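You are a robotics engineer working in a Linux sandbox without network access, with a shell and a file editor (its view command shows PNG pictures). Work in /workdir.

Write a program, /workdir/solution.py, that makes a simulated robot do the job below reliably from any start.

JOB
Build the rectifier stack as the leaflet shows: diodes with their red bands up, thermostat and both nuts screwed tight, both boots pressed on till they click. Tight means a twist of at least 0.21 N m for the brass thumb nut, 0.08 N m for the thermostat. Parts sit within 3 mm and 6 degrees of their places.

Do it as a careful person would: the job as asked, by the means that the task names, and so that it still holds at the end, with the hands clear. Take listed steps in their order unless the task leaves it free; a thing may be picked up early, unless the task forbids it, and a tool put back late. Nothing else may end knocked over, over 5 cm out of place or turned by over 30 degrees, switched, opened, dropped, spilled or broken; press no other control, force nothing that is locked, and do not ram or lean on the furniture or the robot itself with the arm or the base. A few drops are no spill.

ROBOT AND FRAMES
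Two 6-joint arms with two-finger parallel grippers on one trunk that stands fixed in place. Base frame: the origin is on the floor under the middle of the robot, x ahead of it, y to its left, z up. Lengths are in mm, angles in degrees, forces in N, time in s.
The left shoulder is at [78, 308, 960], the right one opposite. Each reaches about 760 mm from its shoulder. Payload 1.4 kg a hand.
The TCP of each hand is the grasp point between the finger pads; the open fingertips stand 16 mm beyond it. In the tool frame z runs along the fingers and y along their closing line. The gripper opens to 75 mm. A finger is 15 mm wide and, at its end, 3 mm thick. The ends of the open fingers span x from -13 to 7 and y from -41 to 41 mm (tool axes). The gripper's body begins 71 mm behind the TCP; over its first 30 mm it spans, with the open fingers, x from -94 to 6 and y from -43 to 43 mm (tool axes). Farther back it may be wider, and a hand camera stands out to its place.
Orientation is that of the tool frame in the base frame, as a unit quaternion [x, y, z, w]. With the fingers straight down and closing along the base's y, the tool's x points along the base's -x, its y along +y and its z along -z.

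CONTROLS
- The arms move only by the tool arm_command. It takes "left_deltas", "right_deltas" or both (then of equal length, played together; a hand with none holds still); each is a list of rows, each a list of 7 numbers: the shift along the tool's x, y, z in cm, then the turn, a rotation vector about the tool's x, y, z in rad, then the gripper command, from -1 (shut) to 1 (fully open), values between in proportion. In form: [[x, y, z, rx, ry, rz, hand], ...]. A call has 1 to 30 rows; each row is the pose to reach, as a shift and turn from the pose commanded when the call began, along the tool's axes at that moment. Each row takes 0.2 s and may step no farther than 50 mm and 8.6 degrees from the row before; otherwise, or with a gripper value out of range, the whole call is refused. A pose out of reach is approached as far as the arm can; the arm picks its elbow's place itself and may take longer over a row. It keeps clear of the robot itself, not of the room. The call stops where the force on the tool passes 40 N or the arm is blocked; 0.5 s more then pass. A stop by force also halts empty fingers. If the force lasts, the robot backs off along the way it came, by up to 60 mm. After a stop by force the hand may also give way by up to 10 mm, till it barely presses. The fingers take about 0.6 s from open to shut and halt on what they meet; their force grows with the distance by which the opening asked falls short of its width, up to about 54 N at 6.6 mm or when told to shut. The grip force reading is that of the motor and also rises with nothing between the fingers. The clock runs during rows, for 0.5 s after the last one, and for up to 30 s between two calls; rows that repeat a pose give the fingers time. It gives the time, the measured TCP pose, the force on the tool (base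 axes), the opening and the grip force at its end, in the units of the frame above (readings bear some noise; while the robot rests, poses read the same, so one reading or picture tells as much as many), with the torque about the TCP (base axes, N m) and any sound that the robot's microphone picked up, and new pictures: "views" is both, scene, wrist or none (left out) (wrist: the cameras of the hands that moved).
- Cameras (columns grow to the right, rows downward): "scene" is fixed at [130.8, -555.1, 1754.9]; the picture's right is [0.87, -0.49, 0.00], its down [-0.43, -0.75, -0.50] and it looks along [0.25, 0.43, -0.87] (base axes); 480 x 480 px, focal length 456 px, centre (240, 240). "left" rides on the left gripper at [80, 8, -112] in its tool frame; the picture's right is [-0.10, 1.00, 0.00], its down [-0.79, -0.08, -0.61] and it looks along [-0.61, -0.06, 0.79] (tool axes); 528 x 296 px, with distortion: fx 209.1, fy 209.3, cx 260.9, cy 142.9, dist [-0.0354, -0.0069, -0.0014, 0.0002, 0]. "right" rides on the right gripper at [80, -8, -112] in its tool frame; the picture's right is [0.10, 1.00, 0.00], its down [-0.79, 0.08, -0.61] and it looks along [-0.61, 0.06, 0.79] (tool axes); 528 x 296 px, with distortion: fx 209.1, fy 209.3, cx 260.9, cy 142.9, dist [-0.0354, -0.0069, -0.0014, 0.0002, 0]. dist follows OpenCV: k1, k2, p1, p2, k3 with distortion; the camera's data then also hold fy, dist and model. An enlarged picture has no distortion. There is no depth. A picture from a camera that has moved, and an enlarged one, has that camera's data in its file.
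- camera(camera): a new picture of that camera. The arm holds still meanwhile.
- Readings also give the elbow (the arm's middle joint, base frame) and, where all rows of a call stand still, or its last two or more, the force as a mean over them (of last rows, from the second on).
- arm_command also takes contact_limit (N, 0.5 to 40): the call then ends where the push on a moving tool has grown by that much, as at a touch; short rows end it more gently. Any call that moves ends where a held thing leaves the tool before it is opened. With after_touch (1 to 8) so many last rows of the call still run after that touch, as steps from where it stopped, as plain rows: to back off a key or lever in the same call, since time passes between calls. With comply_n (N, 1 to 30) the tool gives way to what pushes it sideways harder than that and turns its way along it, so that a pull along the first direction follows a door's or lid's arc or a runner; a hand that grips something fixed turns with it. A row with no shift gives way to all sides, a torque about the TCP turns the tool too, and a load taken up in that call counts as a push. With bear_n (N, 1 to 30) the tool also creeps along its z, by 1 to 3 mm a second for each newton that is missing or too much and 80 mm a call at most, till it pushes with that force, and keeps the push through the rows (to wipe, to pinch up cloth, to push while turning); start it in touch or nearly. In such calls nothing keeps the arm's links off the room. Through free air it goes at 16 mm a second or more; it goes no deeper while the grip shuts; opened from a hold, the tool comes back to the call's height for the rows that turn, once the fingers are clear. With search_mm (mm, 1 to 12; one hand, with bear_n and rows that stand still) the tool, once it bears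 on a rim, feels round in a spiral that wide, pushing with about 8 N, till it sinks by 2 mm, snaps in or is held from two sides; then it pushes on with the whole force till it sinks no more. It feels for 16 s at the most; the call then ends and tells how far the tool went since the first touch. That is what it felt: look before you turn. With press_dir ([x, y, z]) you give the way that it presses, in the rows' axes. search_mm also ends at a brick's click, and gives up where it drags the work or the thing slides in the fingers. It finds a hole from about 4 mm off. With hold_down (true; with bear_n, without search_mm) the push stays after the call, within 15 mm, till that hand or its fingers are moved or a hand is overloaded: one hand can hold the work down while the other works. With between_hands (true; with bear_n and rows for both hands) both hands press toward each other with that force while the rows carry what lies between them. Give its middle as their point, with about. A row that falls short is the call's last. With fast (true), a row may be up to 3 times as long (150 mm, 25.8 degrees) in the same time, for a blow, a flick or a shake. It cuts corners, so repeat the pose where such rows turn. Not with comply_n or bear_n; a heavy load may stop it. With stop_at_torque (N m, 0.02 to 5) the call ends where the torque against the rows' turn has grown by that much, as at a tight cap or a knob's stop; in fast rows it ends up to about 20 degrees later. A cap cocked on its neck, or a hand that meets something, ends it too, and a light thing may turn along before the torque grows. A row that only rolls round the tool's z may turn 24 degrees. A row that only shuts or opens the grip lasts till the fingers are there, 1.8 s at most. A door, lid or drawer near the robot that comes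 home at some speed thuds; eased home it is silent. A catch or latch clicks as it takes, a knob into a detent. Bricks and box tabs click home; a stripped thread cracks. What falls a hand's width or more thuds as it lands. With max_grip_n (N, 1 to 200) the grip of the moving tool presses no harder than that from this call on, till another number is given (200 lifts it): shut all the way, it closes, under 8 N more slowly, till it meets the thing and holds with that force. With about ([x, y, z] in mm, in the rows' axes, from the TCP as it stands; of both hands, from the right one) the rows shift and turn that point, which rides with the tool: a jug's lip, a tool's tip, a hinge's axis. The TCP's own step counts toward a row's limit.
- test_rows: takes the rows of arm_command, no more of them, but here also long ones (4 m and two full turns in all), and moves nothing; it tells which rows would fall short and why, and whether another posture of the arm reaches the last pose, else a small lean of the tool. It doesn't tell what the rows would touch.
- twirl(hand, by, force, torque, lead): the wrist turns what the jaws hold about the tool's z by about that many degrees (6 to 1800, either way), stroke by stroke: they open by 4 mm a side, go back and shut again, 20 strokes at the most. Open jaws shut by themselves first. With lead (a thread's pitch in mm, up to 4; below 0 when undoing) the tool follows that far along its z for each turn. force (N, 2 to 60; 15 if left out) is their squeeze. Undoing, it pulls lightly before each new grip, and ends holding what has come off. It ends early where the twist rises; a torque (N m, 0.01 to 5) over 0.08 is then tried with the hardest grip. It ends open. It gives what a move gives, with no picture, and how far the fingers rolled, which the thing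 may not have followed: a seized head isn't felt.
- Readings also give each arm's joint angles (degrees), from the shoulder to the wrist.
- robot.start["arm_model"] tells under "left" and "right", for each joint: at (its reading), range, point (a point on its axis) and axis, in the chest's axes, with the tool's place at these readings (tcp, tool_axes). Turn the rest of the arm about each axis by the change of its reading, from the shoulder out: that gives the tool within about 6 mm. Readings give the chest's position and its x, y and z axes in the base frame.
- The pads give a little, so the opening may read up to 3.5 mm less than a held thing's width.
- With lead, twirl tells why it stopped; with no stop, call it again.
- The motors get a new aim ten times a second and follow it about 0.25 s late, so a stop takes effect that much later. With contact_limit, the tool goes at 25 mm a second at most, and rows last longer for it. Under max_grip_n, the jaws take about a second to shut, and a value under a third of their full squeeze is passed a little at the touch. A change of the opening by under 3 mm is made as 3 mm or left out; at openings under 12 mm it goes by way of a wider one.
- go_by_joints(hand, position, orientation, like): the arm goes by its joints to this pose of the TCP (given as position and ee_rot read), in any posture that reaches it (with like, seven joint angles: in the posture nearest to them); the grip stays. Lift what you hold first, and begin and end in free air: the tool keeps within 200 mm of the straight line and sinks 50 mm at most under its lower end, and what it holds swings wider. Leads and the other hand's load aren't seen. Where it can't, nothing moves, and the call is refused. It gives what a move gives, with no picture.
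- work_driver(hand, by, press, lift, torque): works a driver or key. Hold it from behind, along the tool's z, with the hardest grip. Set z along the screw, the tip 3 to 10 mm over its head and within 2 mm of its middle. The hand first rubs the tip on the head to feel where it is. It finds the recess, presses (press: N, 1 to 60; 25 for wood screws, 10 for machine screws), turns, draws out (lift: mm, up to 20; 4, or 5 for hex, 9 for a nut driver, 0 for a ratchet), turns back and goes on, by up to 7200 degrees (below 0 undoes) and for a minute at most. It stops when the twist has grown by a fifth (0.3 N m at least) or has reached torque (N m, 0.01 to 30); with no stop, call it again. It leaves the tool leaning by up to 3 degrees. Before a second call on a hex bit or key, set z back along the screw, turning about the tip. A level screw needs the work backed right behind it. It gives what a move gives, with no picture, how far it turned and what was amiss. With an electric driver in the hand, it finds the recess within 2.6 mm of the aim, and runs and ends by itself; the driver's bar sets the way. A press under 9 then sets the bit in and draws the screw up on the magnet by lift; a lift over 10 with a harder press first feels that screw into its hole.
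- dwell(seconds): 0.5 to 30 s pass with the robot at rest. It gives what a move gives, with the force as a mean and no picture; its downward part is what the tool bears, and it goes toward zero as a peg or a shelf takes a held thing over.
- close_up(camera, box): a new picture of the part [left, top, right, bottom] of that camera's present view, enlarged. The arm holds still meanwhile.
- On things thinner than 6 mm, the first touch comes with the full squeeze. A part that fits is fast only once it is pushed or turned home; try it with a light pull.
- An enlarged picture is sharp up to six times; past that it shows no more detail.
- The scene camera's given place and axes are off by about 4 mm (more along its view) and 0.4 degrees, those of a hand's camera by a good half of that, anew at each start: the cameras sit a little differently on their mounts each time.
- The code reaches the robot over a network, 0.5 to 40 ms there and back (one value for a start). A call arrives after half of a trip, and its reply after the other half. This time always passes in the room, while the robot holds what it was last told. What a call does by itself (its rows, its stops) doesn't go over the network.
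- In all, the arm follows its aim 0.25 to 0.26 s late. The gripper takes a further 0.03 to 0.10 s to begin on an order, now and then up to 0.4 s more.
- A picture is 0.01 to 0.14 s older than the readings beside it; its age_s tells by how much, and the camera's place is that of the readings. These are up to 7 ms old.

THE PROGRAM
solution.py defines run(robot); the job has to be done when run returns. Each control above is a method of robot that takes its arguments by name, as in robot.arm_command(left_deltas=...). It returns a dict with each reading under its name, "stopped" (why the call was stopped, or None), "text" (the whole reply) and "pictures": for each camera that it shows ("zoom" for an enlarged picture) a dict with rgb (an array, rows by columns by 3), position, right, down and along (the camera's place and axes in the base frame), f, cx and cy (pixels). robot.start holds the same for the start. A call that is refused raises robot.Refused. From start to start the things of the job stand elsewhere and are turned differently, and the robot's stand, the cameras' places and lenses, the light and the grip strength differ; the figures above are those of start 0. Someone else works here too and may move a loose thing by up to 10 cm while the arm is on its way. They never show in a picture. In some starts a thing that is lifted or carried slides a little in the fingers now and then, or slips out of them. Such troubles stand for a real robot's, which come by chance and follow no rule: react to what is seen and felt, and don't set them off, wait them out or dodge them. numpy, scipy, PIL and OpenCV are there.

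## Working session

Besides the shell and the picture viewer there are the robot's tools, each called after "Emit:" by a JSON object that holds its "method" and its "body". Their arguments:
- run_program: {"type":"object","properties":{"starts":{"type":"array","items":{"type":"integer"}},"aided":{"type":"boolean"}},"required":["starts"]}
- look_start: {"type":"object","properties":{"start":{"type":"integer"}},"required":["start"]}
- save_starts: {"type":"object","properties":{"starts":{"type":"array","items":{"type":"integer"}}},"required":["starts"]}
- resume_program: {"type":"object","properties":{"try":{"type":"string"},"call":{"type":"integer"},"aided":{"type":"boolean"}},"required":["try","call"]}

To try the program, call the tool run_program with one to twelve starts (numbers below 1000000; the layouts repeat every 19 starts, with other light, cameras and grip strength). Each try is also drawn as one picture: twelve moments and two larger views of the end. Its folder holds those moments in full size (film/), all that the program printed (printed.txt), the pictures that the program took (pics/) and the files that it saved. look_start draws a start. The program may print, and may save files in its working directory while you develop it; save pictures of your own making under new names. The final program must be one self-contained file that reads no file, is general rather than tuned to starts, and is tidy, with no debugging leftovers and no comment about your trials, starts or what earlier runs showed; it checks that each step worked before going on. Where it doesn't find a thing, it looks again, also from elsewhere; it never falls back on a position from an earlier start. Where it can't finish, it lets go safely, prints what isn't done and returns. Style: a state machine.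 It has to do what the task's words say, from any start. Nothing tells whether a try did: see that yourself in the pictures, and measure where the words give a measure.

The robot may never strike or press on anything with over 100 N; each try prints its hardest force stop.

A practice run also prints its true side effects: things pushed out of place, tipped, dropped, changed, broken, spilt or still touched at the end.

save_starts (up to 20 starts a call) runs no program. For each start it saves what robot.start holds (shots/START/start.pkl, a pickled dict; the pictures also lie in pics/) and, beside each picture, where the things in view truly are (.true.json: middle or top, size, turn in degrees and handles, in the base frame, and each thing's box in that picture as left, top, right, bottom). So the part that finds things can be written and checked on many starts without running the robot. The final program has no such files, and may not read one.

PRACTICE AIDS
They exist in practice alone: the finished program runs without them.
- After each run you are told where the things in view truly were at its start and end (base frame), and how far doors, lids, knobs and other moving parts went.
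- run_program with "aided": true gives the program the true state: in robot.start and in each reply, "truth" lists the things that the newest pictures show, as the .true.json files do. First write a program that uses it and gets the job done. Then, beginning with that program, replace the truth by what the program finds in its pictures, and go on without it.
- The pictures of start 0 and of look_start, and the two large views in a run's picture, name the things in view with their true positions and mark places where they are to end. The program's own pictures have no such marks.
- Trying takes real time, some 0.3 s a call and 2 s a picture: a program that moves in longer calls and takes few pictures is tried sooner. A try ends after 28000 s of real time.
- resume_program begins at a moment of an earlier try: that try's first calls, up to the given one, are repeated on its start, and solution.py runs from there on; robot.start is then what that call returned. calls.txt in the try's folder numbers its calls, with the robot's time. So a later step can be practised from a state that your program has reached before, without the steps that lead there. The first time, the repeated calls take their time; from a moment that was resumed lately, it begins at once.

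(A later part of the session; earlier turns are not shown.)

```bash
cd /workdir/dev && cat > kin.py <<'E'
import numpy as np
from scipy.spatial.transform import Rotation

# ---------------------------------------------------------------- geometry

UP = np.array([0.0, 0.0, 1.0])


def unit(v):
    v = np.asarray(v, float)
    return v / np.linalg.norm(v)


def rot(vec):
    return Rotation.from_rotvec(vec).as_matrix()


def rotvec(R):
    return Rotation.from_matrix(R).as_rotvec()


def rot_z(a):
    c, s = np.cos(a), np.sin(a)
    return np.array([[c, -s, 0], [s, c, 0], [0, 0, 1.0]])


def rot_y(a):
    c, s = np.cos(a), np.sin(a)
    return np.array([[c, 0, s], [0, 1.0, 0], [-s, 0, c]])


def rot_x(a):
    c, s = np.cos(a), np.sin(a)
    return np.array([[1.0, 0, 0], [0, c, -s], [0, s, c]])


def pose(R=None, p=(0, 0, 0)):
    T = np.eye(4)
    if R is not None:
        T[:3, :3] = R
    T[:3, 3] = p
    return T


def inv(T):
    return pose(T[:3, :3].T, -T[:3, :3].T @ T[:3, 3])


def apply(T, pts):
    return np.asarray(pts, float) @ T[:3, :3].T + T[:3, 3]


def shifted(T, d):
    return pose(T[:3, :3], T[:3, 3] + d)


def wrap(a):
    return (a + np.pi) % (2 * np.pi) - np.pi


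DOWN = np.diag([-1.0, 1.0, -1.0])


def tool_rot(heading, lean=0.0, roll=0.0):
    """Fingers down, the camera looking along `heading`; `lean` tips the fingers that way."""
    return rot_z(heading) @ rot_y(-lean) @ rot_x(roll) @ DOWN


# -------------------------------------------------------------- kinematics

SIDE = {'left': 1.0, 'right': -1.0}
SHOULDER_Z = 960.0
UPPER_ARM = 264.0
FOREARM = float(np.hypot(245.0, 60.0))
FOREARM_BEND = float(np.arctan2(60.0, 245.0))
JOINT_LOW = np.radians([-148, -88, 2, -88, 2, -118])
JOINT_HIGH = np.radians([173, 118, 175, 88, 178, 118])
WRIST_IN_TOOL = np.array([-44.0, 0.0, -166.3])


def arm_base(hand):
    return np.array([60.0, 300.0 * SIDE[hand], SHOULDER_Z])


def arm_chain(hand, q):
    """Joint points, joint axes and the tool's pose for six joint angles."""
    s = SIDE[hand]
    steps = (((0, 0, 0), rot_z(-s * q[0]), (0, 0, -s)),
             ((20, 0, 0), rot_y(q[1]), (0, 1, 0)),
             ((0, 0, 264), rot_y(q[2] - np.pi / 2), (0, 1, 0)),
             ((245, 0, 60), rot_y(q[3] - np.pi / 2), (0, 1, 0)),
             ((0, 0, -74), rot_x(s * (q[4] - np.pi / 2)), (s, 0, 0)),
             ((0, 0, -35.3), rot_z(s * q[5]), (0, 0, s)))
    R, p = np.eye(3), arm_base(hand)
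    points, axes = [], []
    for offset, turn, axis in steps:
        p = p + R @ offset
        points.append(p)
        axes.append(R @ axis)
        R = R @ turn
    return np.array(points), np.array(axes), pose(R @ DOWN, p + R @ [-44.0, 0, -131.0])


def solve_arm(hand, T):
    """Joint angles (elbow up) for a tool pose, or None where the arm is too short."""
    s = SIDE[hand]
    wrist = apply(T, WRIST_IN_TOOL) - arm_base(hand)
    azimuth = np.arctan2(wrist[1], wrist[0])
    R = rot_z(-azimuth) @ T[:3, :3] @ DOWN
    pitch = np.arctan2(R[0, 2], R[2, 2])
    roll = -np.arcsin(np.clip(R[1, 2], -1, 1))
    spin = np.arctan2(R[1, 0], R[1, 1])
    r = np.hypot(wrist[0], wrist[1]) - 20 + 74 * np.sin(pitch)
    z = wrist[2] + 74 * np.cos(pitch)
    d = np.hypot(r, z)
    if d > UPPER_ARM + FOREARM or d < 40:
        return None
    elbow = np.arccos((d * d - UPPER_ARM ** 2 - FOREARM ** 2) / (2 * UPPER_ARM * FOREARM))
    q2 = np.arctan2(r, z) - np.arctan2(FOREARM * np.sin(elbow), UPPER_ARM + FOREARM * np.cos(elbow))
    q3 = elbow + FOREARM_BEND
    q4 = pitch - q2 - q3 + np.pi
    return np.array([-s * azimuth, q2, q3, q4, np.pi / 2 + s * roll, s * spin])
E
cat > t_kin.py <<'E'
import pickle
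from kin import *
np.set_printoptions(precision=2,suppress=True,linewidth=160)
for s in (0,1,2,3):
  st=pickle.load(open(f'../shots/{s}/start.pkl','rb'))
  for h in ('left','right'):
    q=np.radians(np.delete(st['arm_model'][h]['at'],2))
    T=arm_chain(h,q)[2]
    print(T[:3,3]-st[h+'_position'],np.degrees(rotvec(T[:3,:3].T@Rotation.from_quat(st[h+'_ee_rot']).as_matrix())),np.degrees(solve_arm(h,T)-q))
rng=np.random.default_rng(0)
e=0
for i in range(1000):
    q=np.radians([rng.uniform(-80,80),rng.uniform(0,80),rng.uniform(20,100),rng.uniform(-60,80),rng.uniform(20,160),rng.uniform(-118,118)])
    for h in SIDE:
        e=max(e,abs(wrap(solve_arm(h,arm_chain(h,q)[2])-q)).max())
print(e)
E
python3 t_kin.py
cat > exp_lib.py <<'E'
import pickle, time
LOG=[]
class Rec:
    def __init__(s,robot):
        s.r=robot; s.start=robot.start; s.last=robot.start; s.Refused=robot.Refused; s.tag=''
        s.cmd={h:s.read(h) for h in SIDE}; s.grip={h:s.last[h+'_finger_gap']/37.5-1 for h in SIDE}
        LOG.append(('start',{},robot.start,''))
    def read(s,h):
        return pose(Rotation.from_quat(s.last[h+'_ee_rot']).as_matrix(),s.last[h+'_position'])
    def call(s,n,**k):
        r=getattr(s.r,n)(**k)
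        if 'left_position' in r: s.last=r
        LOG.append((n,k,r,s.tag,{h:s.cmd[h].copy() for h in SIDE},{a:b for a,b in s.last.items() if a not in('pictures','truth','text')}))
        return r
    def move(s,h,T,grip=None,step=30,hold=0,**k):
        if grip is not None: s.grip[h]=grip
        g=float(np.clip(s.grip[h],-1,1))
        D=inv(s.cmd[h])@T; v=rotvec(D[:3,:3])
        n=int(max(1,np.ceil(np.linalg.norm(D[:3,3])/step),np.ceil(np.degrees(np.linalg.norm(v))/7)))
        rows=[[*(D[:3,3]*i/n/10),*(v*i/n),g] for i in list(range(1,n+1))+[n]*hold]
        s.cmd[h]=T
        r=s.call('arm_command',**{h+'_deltas':[[float(x) for x in w] for w in rows]},**k)
        if r['stopped']: s.cmd[h]=s.read(h); print('stopped',r['stopped'])
        return r
    def go(s,h,T):
        q=solve_arm(h,T)
        if q is None or (q<JOINT_LOW).any() or (q>JOINT_HIGH).any():
            print('unreachable',s.tag,T[:3,3].round(),None if q is None else np.degrees(q).round()); return None
        s.cmd[h]=T
        try: return s.call('go_by_joints',hand=h,position=T[:3,3].tolist(),orientation=Rotation.from_matrix(T[:3,:3]).as_quat().tolist())
        except s.Refused as e: print('refused',s.tag,e); s.cmd[h]=s.read(h)
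    def zoom(s,c,k,at=None):
        w,h=(480,480) if c=='scene' else (528,296)
        u,v=at if at is not None else (w/2,h/2)
        return s.call('close_up',camera=c,box=[u-w/2/k,v-h/2/k,u+w/2/k,v+h/2/k])['pictures']['zoom']
    def scene_zoom(s,p,k=6):
        c=s.start['pictures']['scene']; d=np.array(p)-c['position']; z=d@c['along']
        return s.zoom('scene',k,(c['cx']+c['f']*(d@c['right'])/z,c['cy']+c['f']*(d@c['down'])/z))
def save():
    pickle.dump(LOG,open('log.pkl','wb'))
def view_pose(h,p,heading,lean,dist):
    R=tool_rot(np.radians(heading),np.radians(lean))
    cam=np.array([80,8*SIDE[h],-112.]); al=unit([-.61,-.06*SIDE[h],.79])
    return pose(R,np.array(p)-R@(cam+al*dist))
def radial(h,p): return np.degrees(np.arctan2(p[1]-300*SIDE[h],p[0]-60))
E
cat > e1.py <<'E'
def run(robot):
    R=Rec(robot)
    try:
        for h,name,p in [('left','boot',(333,511,739)),('left','diode',(347,439,740)),('left','boot',(341,361,739)),('left','lbb',(530,450,745)),('left','uhs',(700,430,745)),('left','diode',(352,165,740)),('left','stud',(524,162,815)),('left','pin',(465,77,775)),('left','loc',(660,140,745)),
            ('right','sleeve',(405,-368,748)),('right','collar',(473,-398,734)),('right','washer',(565,-370,743)),('right','ubb',(540,-150,748)),('right','thermo',(720,-250,740)),('right','nut',(700,-370,735))]:
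            R.tag=name
            if R.go(h,view_pose(h,p,radial(h,p),0,250 if name in('lbb','uhs','loc','ubb','thermo','nut','stud') else 200)) is None: continue
            R.call('dwell',seconds=0.5)
            R.zoom(h,1); R.zoom(h,3.5)
        R.tag='grip'
        R.scene_zoom(R.read('right')[:3,3]+[0,0,60],4)
    finally: save()
E
cat > mk.sh <<'E'
#!/bin/bash
cd /workdir/dev; cat "$@" > /workdir/solution.py
E
chmod +x mk.sh; ./mk.sh kin.py exp_lib.py e1.py
```

```text
[-0.19  0.08  0.  ] [0.02 0.02 0.  ] [ 0.  0. -0.  0.  0. -0.]
[ 0.26 -0.01 -0.02] [ 0.01  0.03 -0.02] [ 0. -0.  0. -0.  0.  0.]
[-0.32  0.11 -0.14] [ 0.   -0.03 -0.01] [-0.  0.  0.  0.  0.  0.]
[ 0.29  0.1  -0.06] [-0.02  0.05  0.01] [ 0.  0.  0. -0.  0.  0.]
[-0.17  0.2  -0.07] [-0.11 -0.02  0.01] [-0.  0.  0. -0.  0. -0.]
[ 0.04  0.04 -0.07] [0.01 0.01 0.05] [ 0.  0.  0. -0.  0.  0.]
[-0.07  0.22 -0.  ] [-0.01 -0.   -0.02] [-0. -0. -0.  0.  0. -0.]
[-0.19  0.   -0.11] [-0.03  0.03 -0.02] [ 0. -0.  0. -0.  0.  0.]
2.886579864025407e-14
```

Emit:
{"method": "run_program", "body": {"starts": [0], "aided": true}}

```text
start 0: the program ran to its end; ended at 24 s after 45 calls; force stops 0; side effects: none; picture: runs/004_start0/film.png
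truly, at the start (base frame, mm): lower heat sink middle [509.0, 70.0, 785.0], turned -99.0 degrees; lower bus bar middle [552.0, 395.0, 752.0], turned -90.0 degrees; upper bus bar middle [527.0, -205.0, 748.0], turned 154.0 degrees; diode locator middle [681.0, 70.0, 745.0], turned -82.0 degrees; disc diode middle [420.0, 355.0, 740.0], turned -126.0 degrees; disc diode middle [347.0, 439.0, 740.0], turned 25.0 degrees; disc diode middle [352.0, 165.0, 740.0], turned -121.0 degrees; upper heat sink middle [767.0, 454.0, 748.0], turned 18.0 degrees; stud sleeve middle [405.0, -368.0, 748.0], turned 154.0 degrees; insulating collar middle [358.0, 25.0, 734.0], turned -57.0 degrees; thrust washer middle [539.0, -370.0, 743.0], turned -89.0 degrees; stud sleeve middle [257.0, -198.0, 748.0], turned -51.0 degrees; insulating collar middle [473.0, -398.0, 734.0], turned -167.0 degrees; thrust washer middle [591.0, -369.0, 743.0], turned -89.0 degrees; blue terminal boot middle [333.0, 511.0, 739.0], turned -55.0 degrees; red terminal boot middle [341.0, 361.0, 739.0], turned 105.0 degrees
truly, at the end (base frame, mm): lower heat sink middle [509.0, 70.0, 785.0], turned -99.0 degrees; lower bus bar middle [552.0, 395.0, 752.0], turned -90.0 degrees; upper bus bar middle [527.0, -205.0, 748.0], turned 154.0 degrees; diode locator middle [681.0, 70.0, 745.0], turned -82.0 degrees; disc diode middle [420.0, 355.0, 740.0], turned -126.0 degrees; disc diode middle [347.0, 439.0, 740.0], turned 25.0 degrees; disc diode middle [352.0, 165.0, 740.0], turned -121.0 degrees; upper heat sink middle [767.0, 454.0, 748.0], turned 18.0 degrees; stud sleeve middle [405.0, -368.0, 748.0], turned 154.0 degrees; insulating collar middle [358.0, 25.0, 734.0], turned -57.0 degrees; thrust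 washer middle [539.0, -370.0, 743.0], turned -89.0 degrees; stud sleeve middle [257.0, -198.0, 748.0], turned -51.0 degrees; insulating collar middle [473.0, -398.0, 734.0], turned -167.0 degrees; thrust washer middle [591.0, -369.0, 743.0], turned -89.0 degrees; blue terminal boot middle [333.0, 511.0, 739.0], turned -55.0 degrees; red terminal boot middle [341.0, 361.0, 739.0], turned 105.0 degrees
unreachable uhs [628. 422. 831.] None
unreachable loc [592. 165. 831.] None
unreachable thermo [ 648. -262.  826.] None
unreachable nut [ 627. -369.  821.] None
```

```bash
cd /workdir; cat > dev/sheet.py <<'E'
import sys,glob
from PIL import Image, ImageDraw
def sheet(ims,cols,out='/tmp/a.png',scale=1,labels=None):
    ims=[Image.open(i) if isinstance(i,str) else (i if isinstance(i,Image.Image) else Image.fromarray(i)) for i in ims]
    w=int(max(i.width for i in ims)*scale);h=int(max(i.height for i in ims)*scale)
    W=Image.new('RGB',(w*cols,h*((len(ims)+cols-1)//cols)))
    for k,i in enumerate(ims):
        i=i.convert('RGB').resize((int(i.width*scale),int(i.height*scale)),Image.LANCZOS)
        if labels: ImageDraw.Draw(i).text((3,3),str(labels[k]),fill=(255,255,0))
        W.paste(i,((k%cols)*w,(k//cols)*h))
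    W.save(out)
if __name__=='__main__':
    sheet(sys.argv[3:],int(sys.argv[1]),scale=float(sys.argv[2]),labels=[f.split('/')[-1] for f in sys.argv[3:]])
E
ls runs/004_start0 runs/004_start0/pics | grep -v json | tr '\n' ' '; cd runs/004_start0/pics; python3 /workdir/dev/sheet.py 3 1.2 $(ls *zoom.png | head -18)
```

```text
runs/004_start0: calls.txt film film.png log.pkl pics printed.txt solution.py  runs/004_start0/pics: 000_left.png 000_right.png 000_scene.png 003_zoom.png 004_zoom.png 007_zoom.png 008_zoom.png 012_zoom.png 013_zoom.png 016_zoom.png 017_zoom.png 020_zoom.png 021_zoom.png 025_zoom.png 026_zoom.png 029_zoom.png 030_zoom.png 034_zoom.png 035_zoom.png 038_zoom.png 039_zoom.png 042_zoom.png 043_zoom.png 047_zoom.png 048_zoom.png 049_zoom.png 
```

View /tmp/a.png

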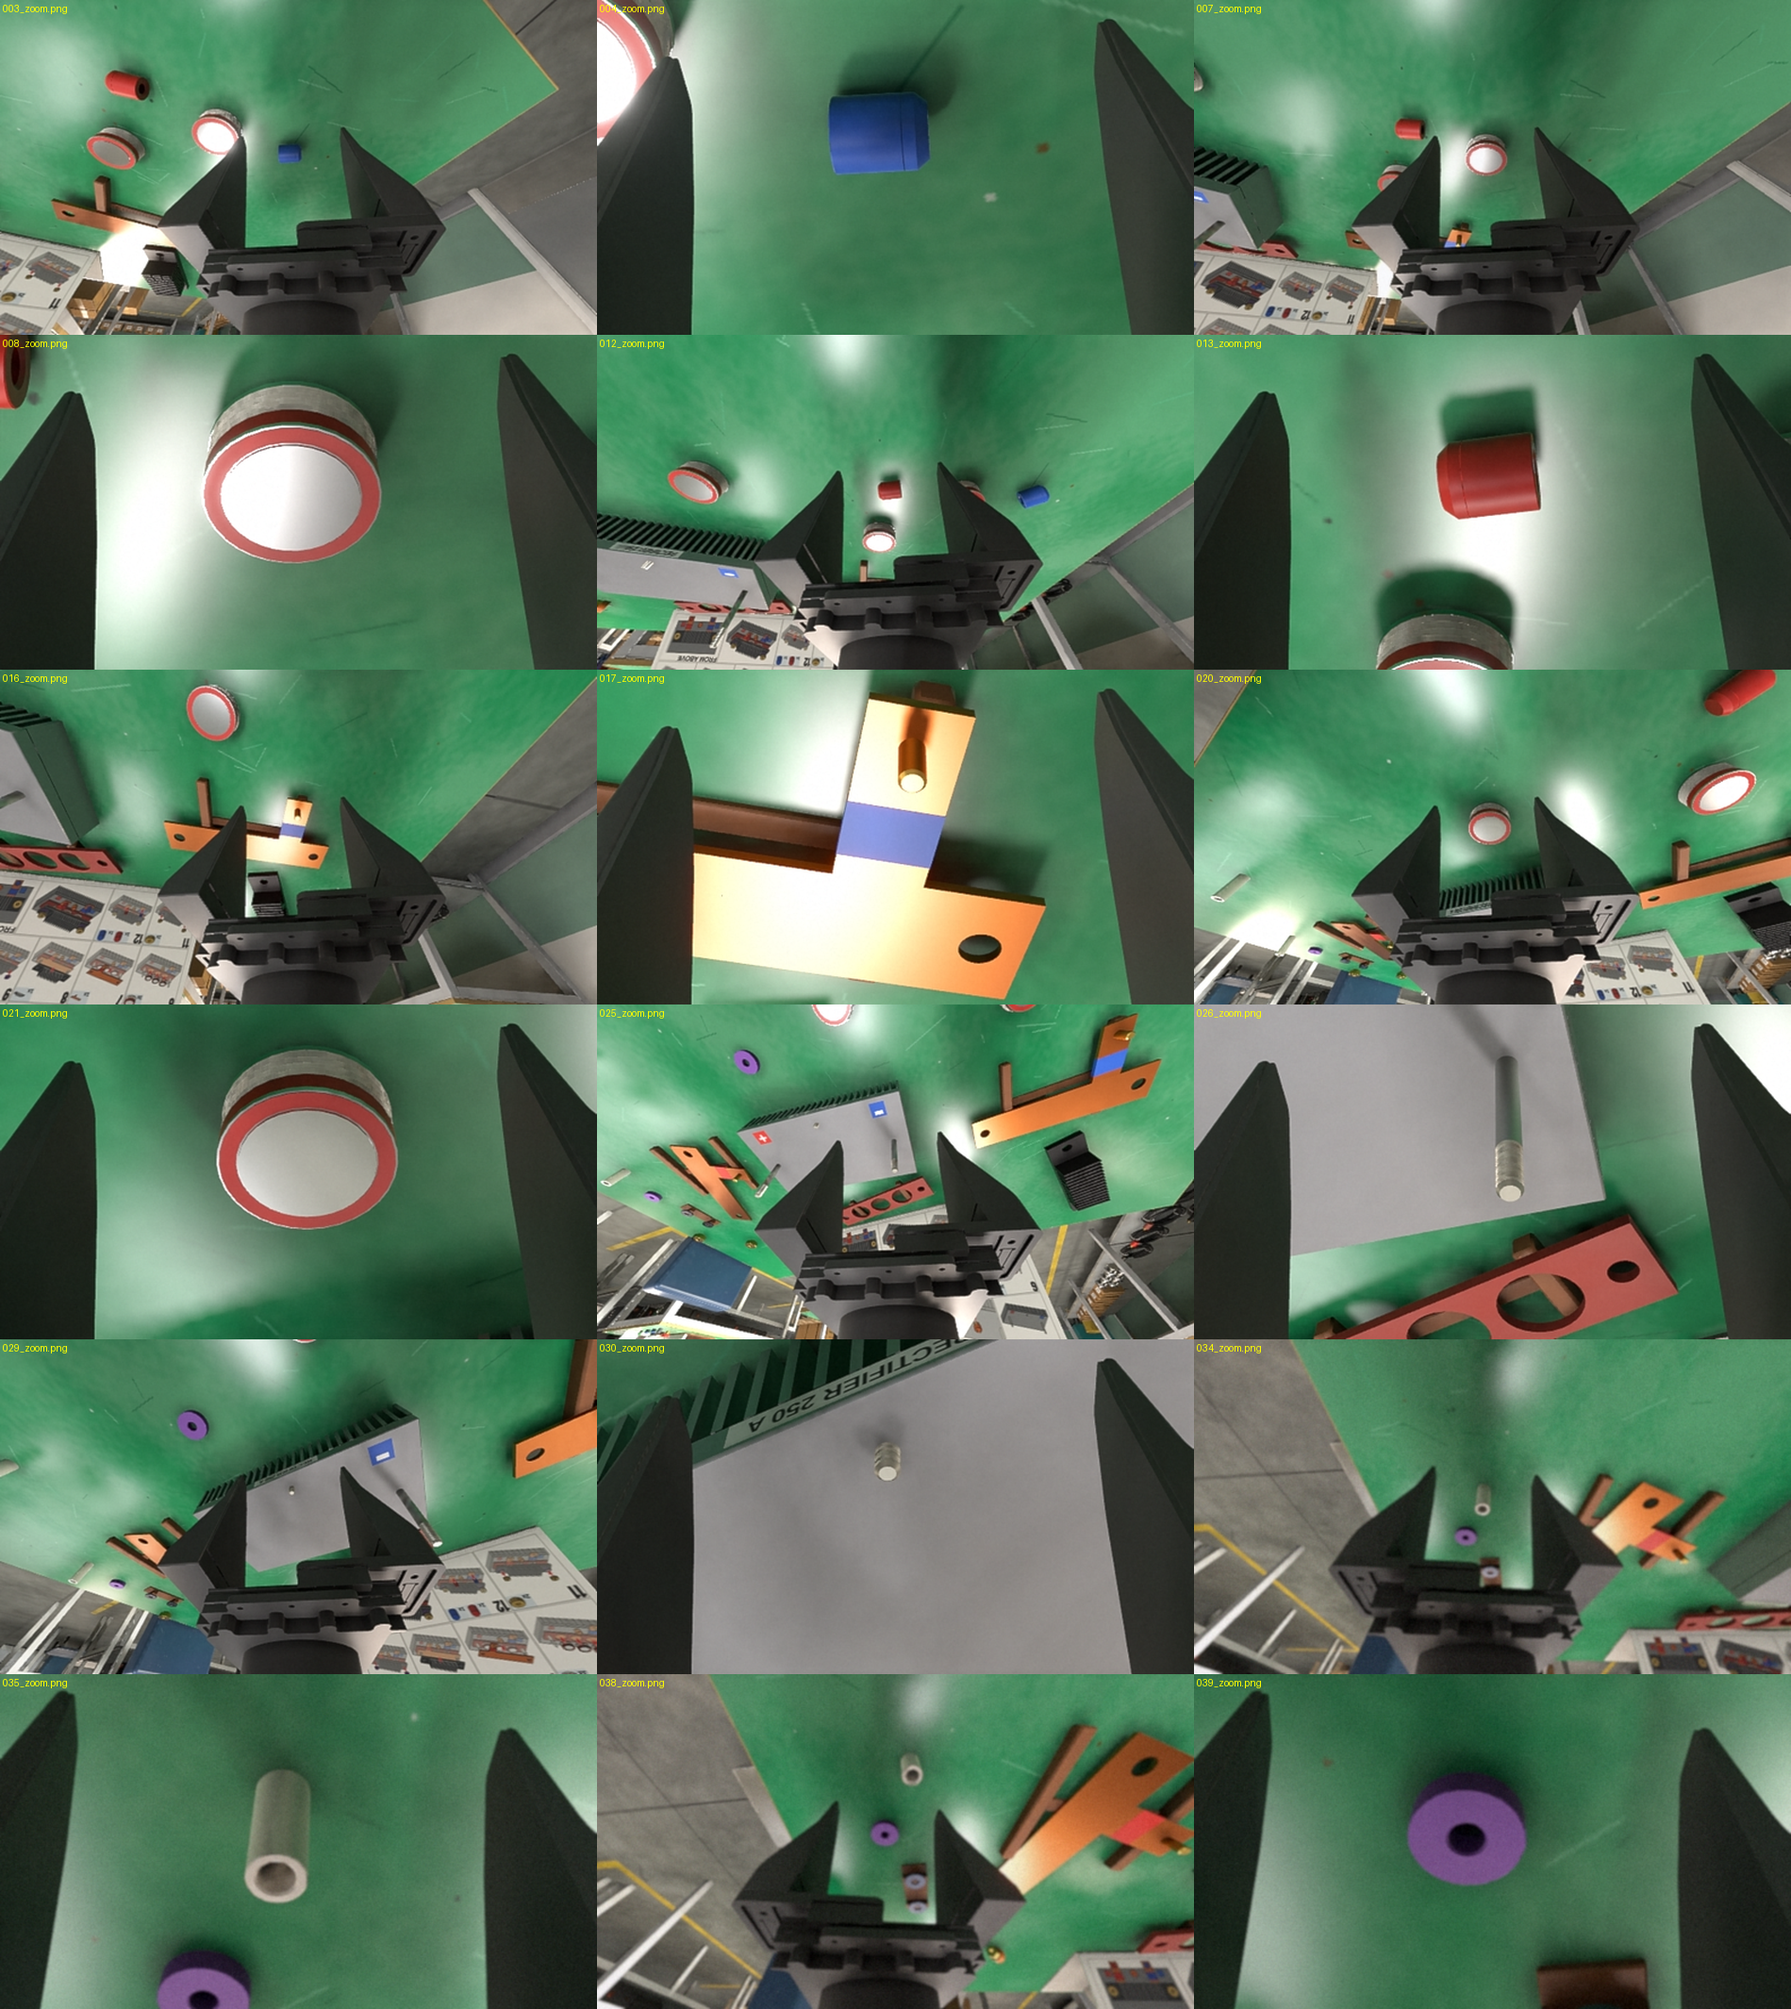

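```bash
cd /workdir/runs/004_start0/pics; python3 /workdir/dev/sheet.py 3 1.2 $(ls *zoom.png | tail -5) ../film/11*.png
```

```text
(no output)
```

View /tmp/a.png

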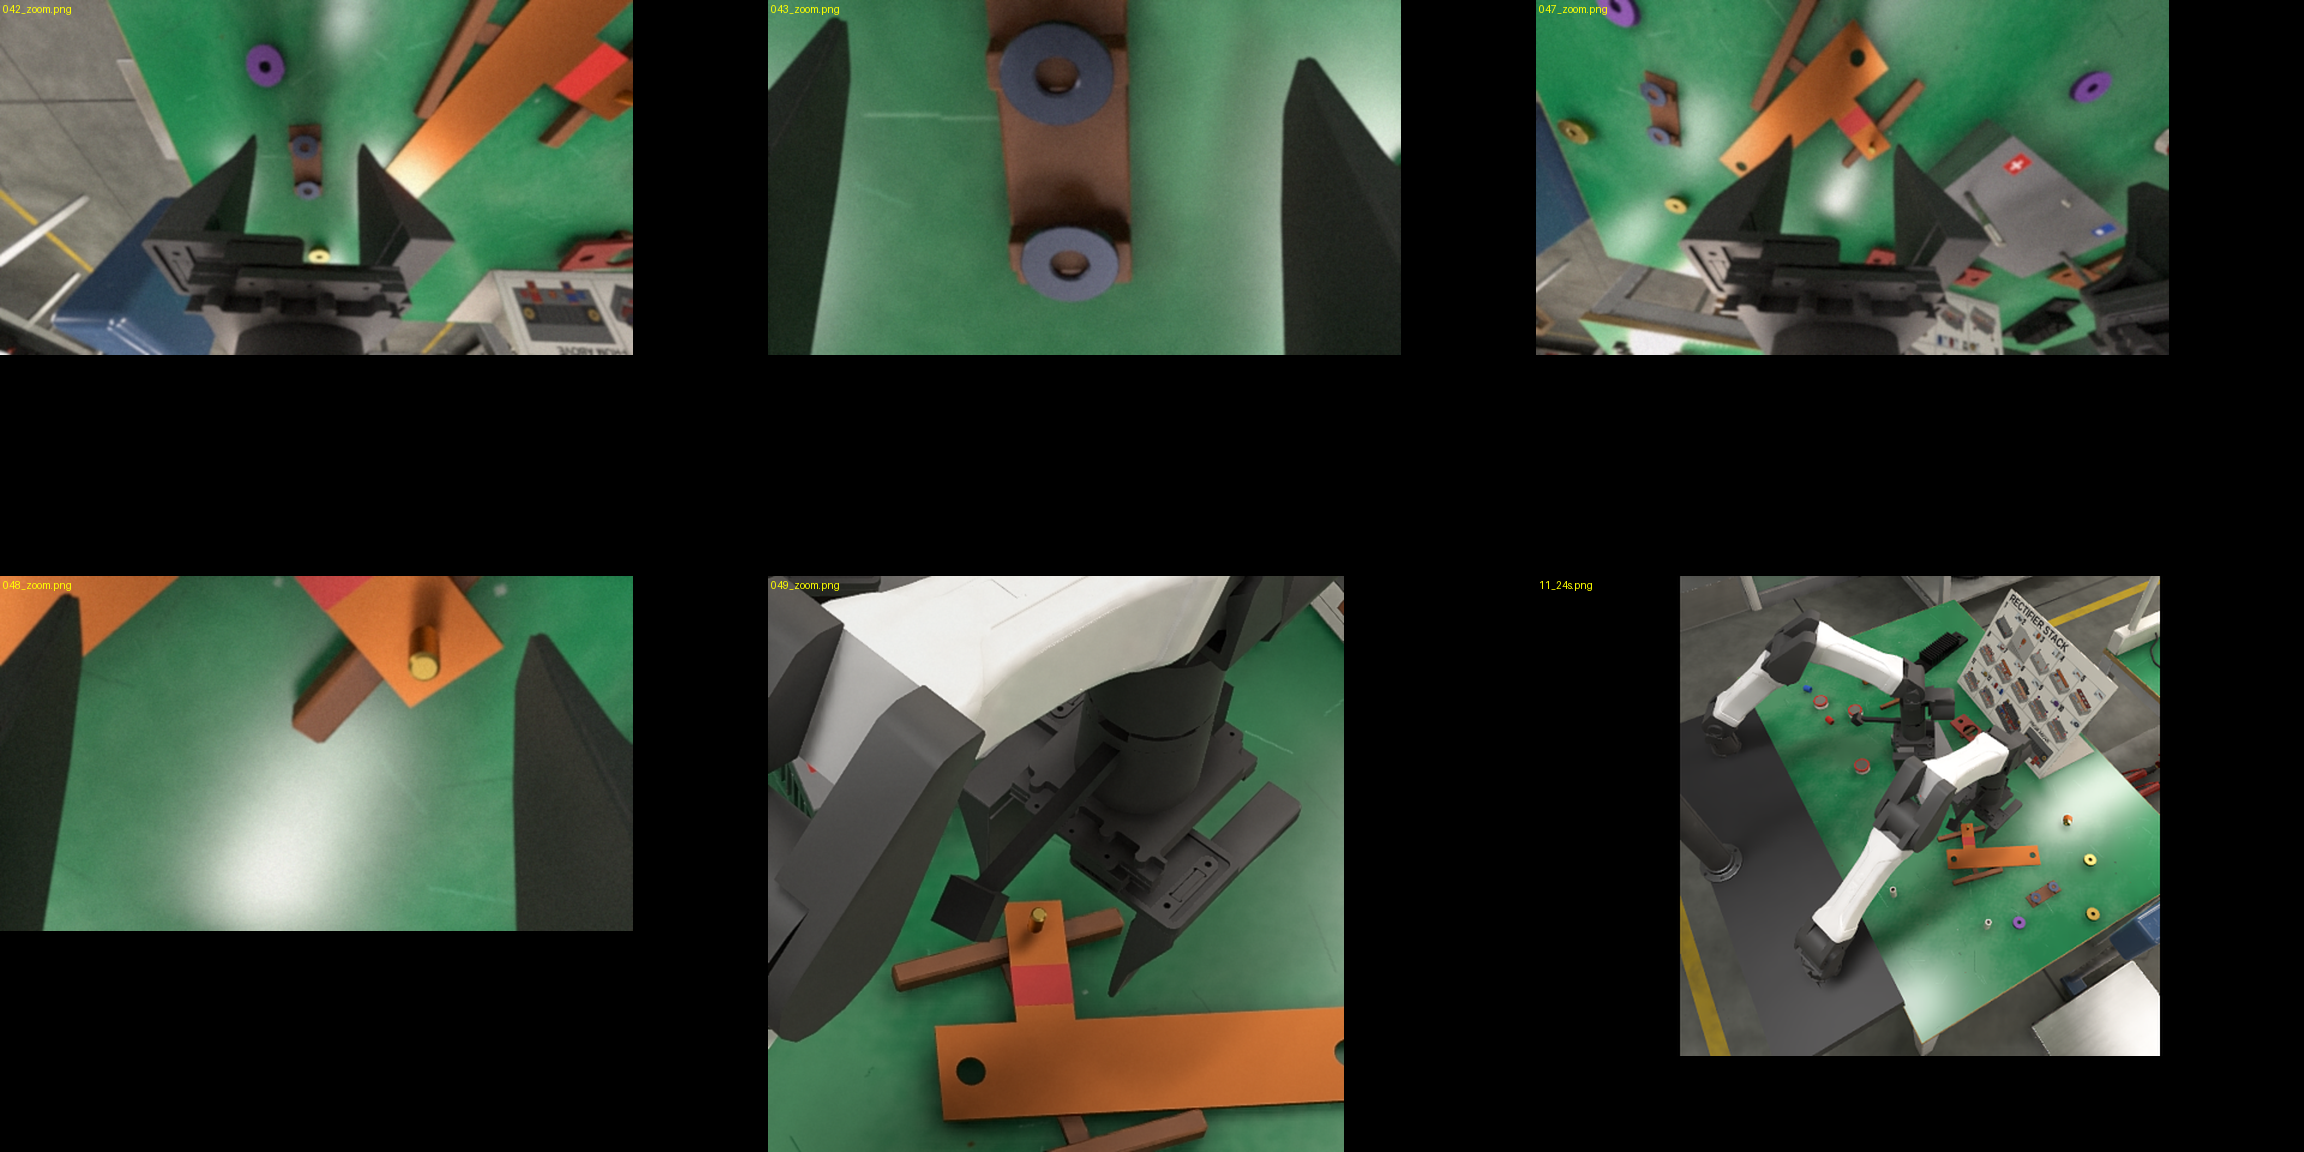

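```bash
cd /workdir/dev && cat > e2.py <<'E'
def ok(h,T,m=4):
    q=solve_arm(h,T)
    return q is not None and (q>JOINT_LOW+np.radians(m)).all() and (q<JOINT_HIGH-np.radians(m)).all() and q[2]>np.radians(25)
def run(robot):
    R=Rec(robot)
    rng=np.random.default_rng(1)
    try:
        tr={}
        for t in robot.start['truth']: tr.setdefault(t['name'],[]).append(t)
        hs=np.array(tr['lower heat sink'][0]['centre']); hs[2]=770
        park={h:pose(tool_rot(SIDE[h]*np.radians(60)),[200,SIDE[h]*560,1000]) for h in SIDE}
        for h in SIDE: R.go(h,park[h])
        for n in ('lower heat sink','lower bus bar','upper bus bar','diode locator','upper heat sink'):
            R.tag='scene '+n; R.scene_zoom(tr[n][0]['centre'],4.5)
        for h in SIDE:
            k=0
            while k<26:
                p=hs+[rng.uniform(-330,150),rng.uniform(-330,330),rng.uniform(130,260)]
                d=hs-p
                hd=np.arctan2(d[1],d[0])+rng.uniform(-.5,.5)
                lean=np.arctan2(np.hypot(d[0],d[1])+80,-d[2]+110)-np.radians(38)+np.radians(rng.uniform(12,25))
                T=pose(tool_rot(hd,lean,rng.uniform(-.3,.3)),p)
                if not ok(h,T) or lean>np.radians(45) or p[0]<200 or p[0]>600 or p[1]*SIDE[h]<-150: continue
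                R.tag='cal'
                if R.go(h,T) is None: continue
                R.call('dwell',seconds=0.5); R.zoom(h,1.25); k+=1
                if k%6==0:
                    R.tag='cal small'
                    for d in ([8,0,0],[0,8,0],[0,0,-8],[-8,0,0],[0,-8,0]):
                        R.move(h,shifted(R.cmd[h],d)); R.zoom(h,1.25)
            R.go(h,park[h])
    finally: save()
E
./mk.sh kin.py exp_lib.py e2.py
```

```text
(no output)
```

Emit:
{"method": "run_program", "body": {"starts": [12,16], "aided": true}}

```text
start 12: the program ran to its end; ended at 158 s after 246 calls; force stops 0; side effects: none; picture: runs/005_start12/film.png
truly, at the start (base frame, mm): lower heat sink middle [402.0, -93.0, 785.0], turned -1.0 degrees; lower bus bar middle [482.0, 153.0, 752.0], turned -114.0 degrees; upper bus bar middle [556.0, -569.0, 746.0], turned -93.0 degrees; diode locator middle [604.0, -175.0, 745.0], turned -107.0 degrees; disc diode middle [462.0, 408.0, 740.0], turned -144.0 degrees; disc diode middle [632.0, 381.0, 740.0], turned 159.0 degrees; disc diode middle [298.0, 260.0, 740.0], turned -82.0 degrees; upper heat sink middle [632.0, 177.0, 748.0], turned -94.0 degrees; stud sleeve middle [603.0, -423.0, 748.0], turned -164.0 degrees; insulating collar middle [286.0, -498.0, 734.0], turned 128.0 degrees; thrust washer middle [430.0, -595.0, 743.0], turned -92.0 degrees; stud sleeve middle [331.0, -330.0, 748.0], turned -6.0 degrees; thrust washer middle [482.0, -597.0, 743.0], turned -92.0 degrees; blue terminal boot middle [249.0, 85.0, 739.0], turned -128.0 degrees; red terminal boot middle [350.0, 144.0, 739.0], turned -2.0 degrees; brass thumb nut middle [412.0, -300.0, 737.0], turned 67.0 degrees
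truly, at the end (base frame, mm): lower heat sink middle [402.0, -93.0, 785.0], turned -1.0 degrees; lower bus bar middle [482.0, 153.0, 752.0], turned -114.0 degrees; upper bus bar middle [556.0, -569.0, 746.0], turned -93.0 degrees; diode locator middle [604.0, -175.0, 745.0], turned -107.0 degrees; disc diode middle [462.0, 408.0, 740.0], turned -144.0 degrees; disc diode middle [632.0, 381.0, 740.0], turned 159.0 degrees; disc diode middle [298.0, 260.0, 740.0], turned -82.0 degrees; upper heat sink middle [632.0, 177.0, 748.0], turned -94.0 degrees; stud sleeve middle [603.0, -423.0, 748.0], turned -164.0 degrees; insulating collar middle [286.0, -498.0, 734.0], turned 128.0 degrees; thrust washer middle [430.0, -595.0, 743.0], turned -92.0 degrees; stud sleeve middle [331.0, -330.0, 748.0], turned -6.0 degrees; thrust washer middle [482.0, -597.0, 743.0], turned -92.0 degrees; blue terminal boot middle [249.0, 85.0, 739.0], turned -128.0 degrees; red terminal boot middle [350.0, 144.0, 739.0], turned -2.0 degrees; brass thumb nut middle [412.0, -300.0, 737.0], turned 67.0 degrees
refused cal it found no way there; nothing moved

start 16: the program ran to its end; ended at 156 s after 246 calls; force stops 0; side effects: none; picture: runs/005_start16/film.png
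truly, at the start (base frame, mm): lower heat sink middle [404.0, -81.0, 785.0], turned 18.0 degrees; lower bus bar middle [524.0, 357.0, 751.0], turned -89.0 degrees; upper bus bar middle [580.0, -293.0, 752.0], turned -161.0 degrees; diode locator middle [644.0, -59.0, 745.0], turned -92.0 degrees; disc diode middle [565.0, 103.0, 740.0], turned -64.0 degrees; disc diode middle [406.0, 168.0, 740.0], turned 46.0 degrees; disc diode middle [401.0, 396.0, 740.0], turned 68.0 degrees; upper heat sink middle [752.0, 356.0, 748.0], turned -69.0 degrees; stud sleeve middle [366.0, -222.0, 748.0], turned 171.0 degrees; insulating collar middle [477.0, -275.0, 734.0], turned -85.0 degrees; thrust washer middle [629.0, -528.0, 743.0], turned -95.0 degrees; stud sleeve middle [284.0, -270.0, 748.0], turned -23.0 degrees; insulating collar middle [586.0, -209.0, 734.0], turned -14.0 degrees; thrust washer middle [681.0, -533.0, 743.0], turned -95.0 degrees; blue terminal boot middle [423.0, 101.0, 739.0], turned 178.0 degrees; red terminal boot middle [279.0, 292.0, 739.0], turned -98.0 degrees
truly, at the end (base frame, mm): lower heat sink middle [404.0, -81.0, 785.0], turned 18.0 degrees; lower bus bar middle [524.0, 357.0, 751.0], turned -89.0 degrees; upper bus bar middle [580.0, -293.0, 752.0], turned -161.0 degrees; diode locator middle [644.0, -59.0, 745.0], turned -92.0 degrees; disc diode middle [565.0, 103.0, 740.0], turned -64.0 degrees; disc diode middle [406.0, 168.0, 740.0], turned 46.0 degrees; disc diode middle [401.0, 396.0, 740.0], turned 68.0 degrees; upper heat sink middle [752.0, 356.0, 748.0], turned -69.0 degrees; stud sleeve middle [366.0, -222.0, 748.0], turned 171.0 degrees; insulating collar middle [477.0, -275.0, 734.0], turned -85.0 degrees; thrust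 washer middle [629.0, -528.0, 743.0], turned -95.0 degrees; stud sleeve middle [284.0, -270.0, 748.0], turned -23.0 degrees; insulating collar middle [586.0, -209.0, 734.0], turned -14.0 degrees; thrust washer middle [681.0, -533.0, 743.0], turned -95.0 degrees; blue terminal boot middle [423.0, 101.0, 739.0], turned 178.0 degrees; red terminal boot middle [279.0, 292.0, 739.0], turned -98.0 degrees
refused cal it found no way there; nothing moved
```

```bash
cd /workdir; grep -o '"name": "brass[^}]*}' shots/11/pics/*.true.json | head -1; ls runs; cd runs; python3 /workdir/dev/sheet.py 4 1 $(ls 005*/pics/*zoom.png | head -5)  $(ls 006*/pics/*zoom.png | head -11)
```

```text
shots/11/pics/000_left.true.json:"name": "brass thumb nut", "centre": [288.0, -56.0, 737.0], "size": [29.0, 29.0, 14.0], "yaw": -108.0, "tilt": 0, "foot_top_z": [730.0, 744.0], "box": [-22, 83, -2, 101]}
002_start15
003_start0
004_start0
005_start12
005_start16ls: cannot access '006*/pics/*zoom.png': No such file or directory
```

View /tmp/a.png

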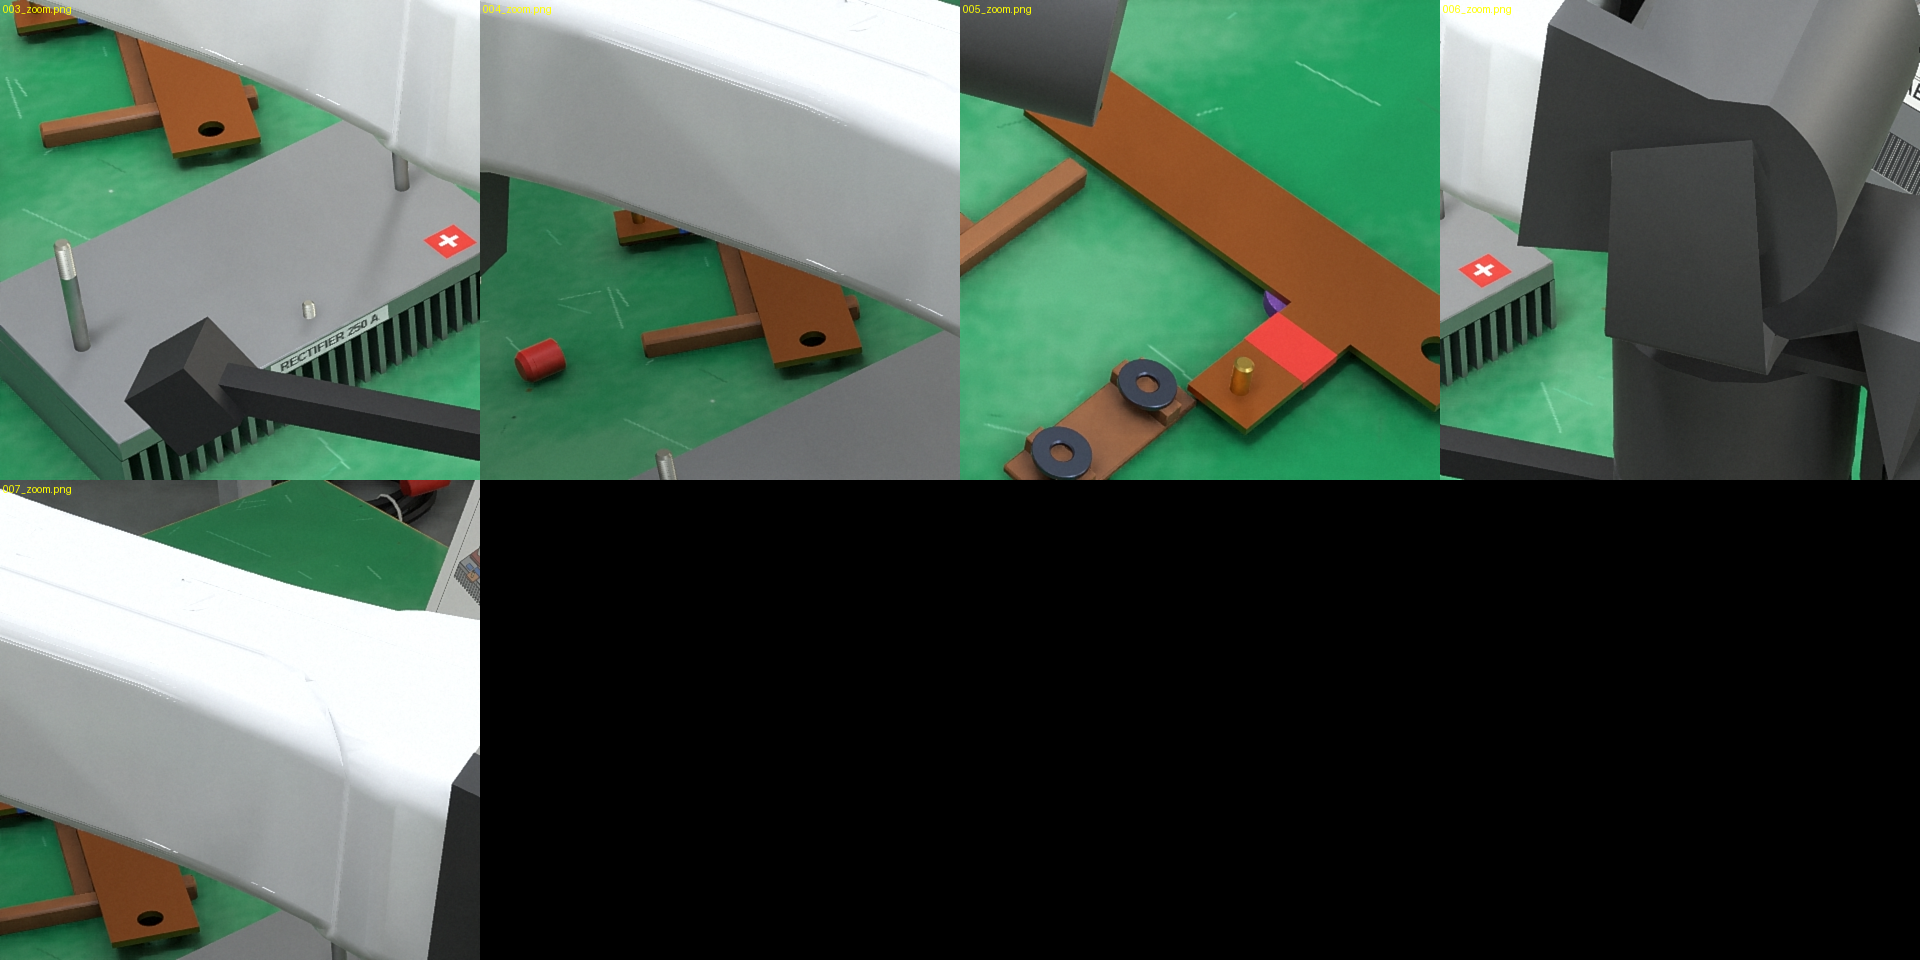

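```bash
cd /workdir/runs; python3 /workdir/dev/sheet.py 3 1.3 $(ls 005*16/pics/*zoom.png | head -6); cd ..; python3 - <<'E'
import json
for t in json.load(open('shots/16/pics/000_scene.true.json'))['things'][:4]: print(t)
E
```

```text
{'name': 'lower heat sink', 'centre': [404.0, -81.0, 785.0], 'size': [240.0, 140.0, 110.0], 'yaw': 18.0, 'tilt': 0, 'foot_top_z': [730.0, 840.0], 'box': [203, 231, 274, 329]}
{'name': 'lower bus bar', 'centre': [524.0, 357.0, 751.0], 'size': [226.0, 117.0, 20.0], 'yaw': -89.0, 'tilt': 6, 'foot_top_z': [730.0, 773.0], 'box': [108, 145, 179, 187]}
{'name': 'upper bus bar', 'centre': [580.0, -293.0, 752.0], 'size': [226.0, 117.0, 20.0], 'yaw': -161.0, 'tilt': 0, 'foot_top_z': [742.0, 762.0], 'box': [311, 231, 363, 311]}
{'name': 'diode locator', 'centre': [644.0, -59.0, 745.0], 'size': [226.0, 54.0, 6.0], 'yaw': -92.0, 'tilt': 0, 'foot_top_z': [742.0, 748.0], 'box': [239, 183, 314, 236]}
```

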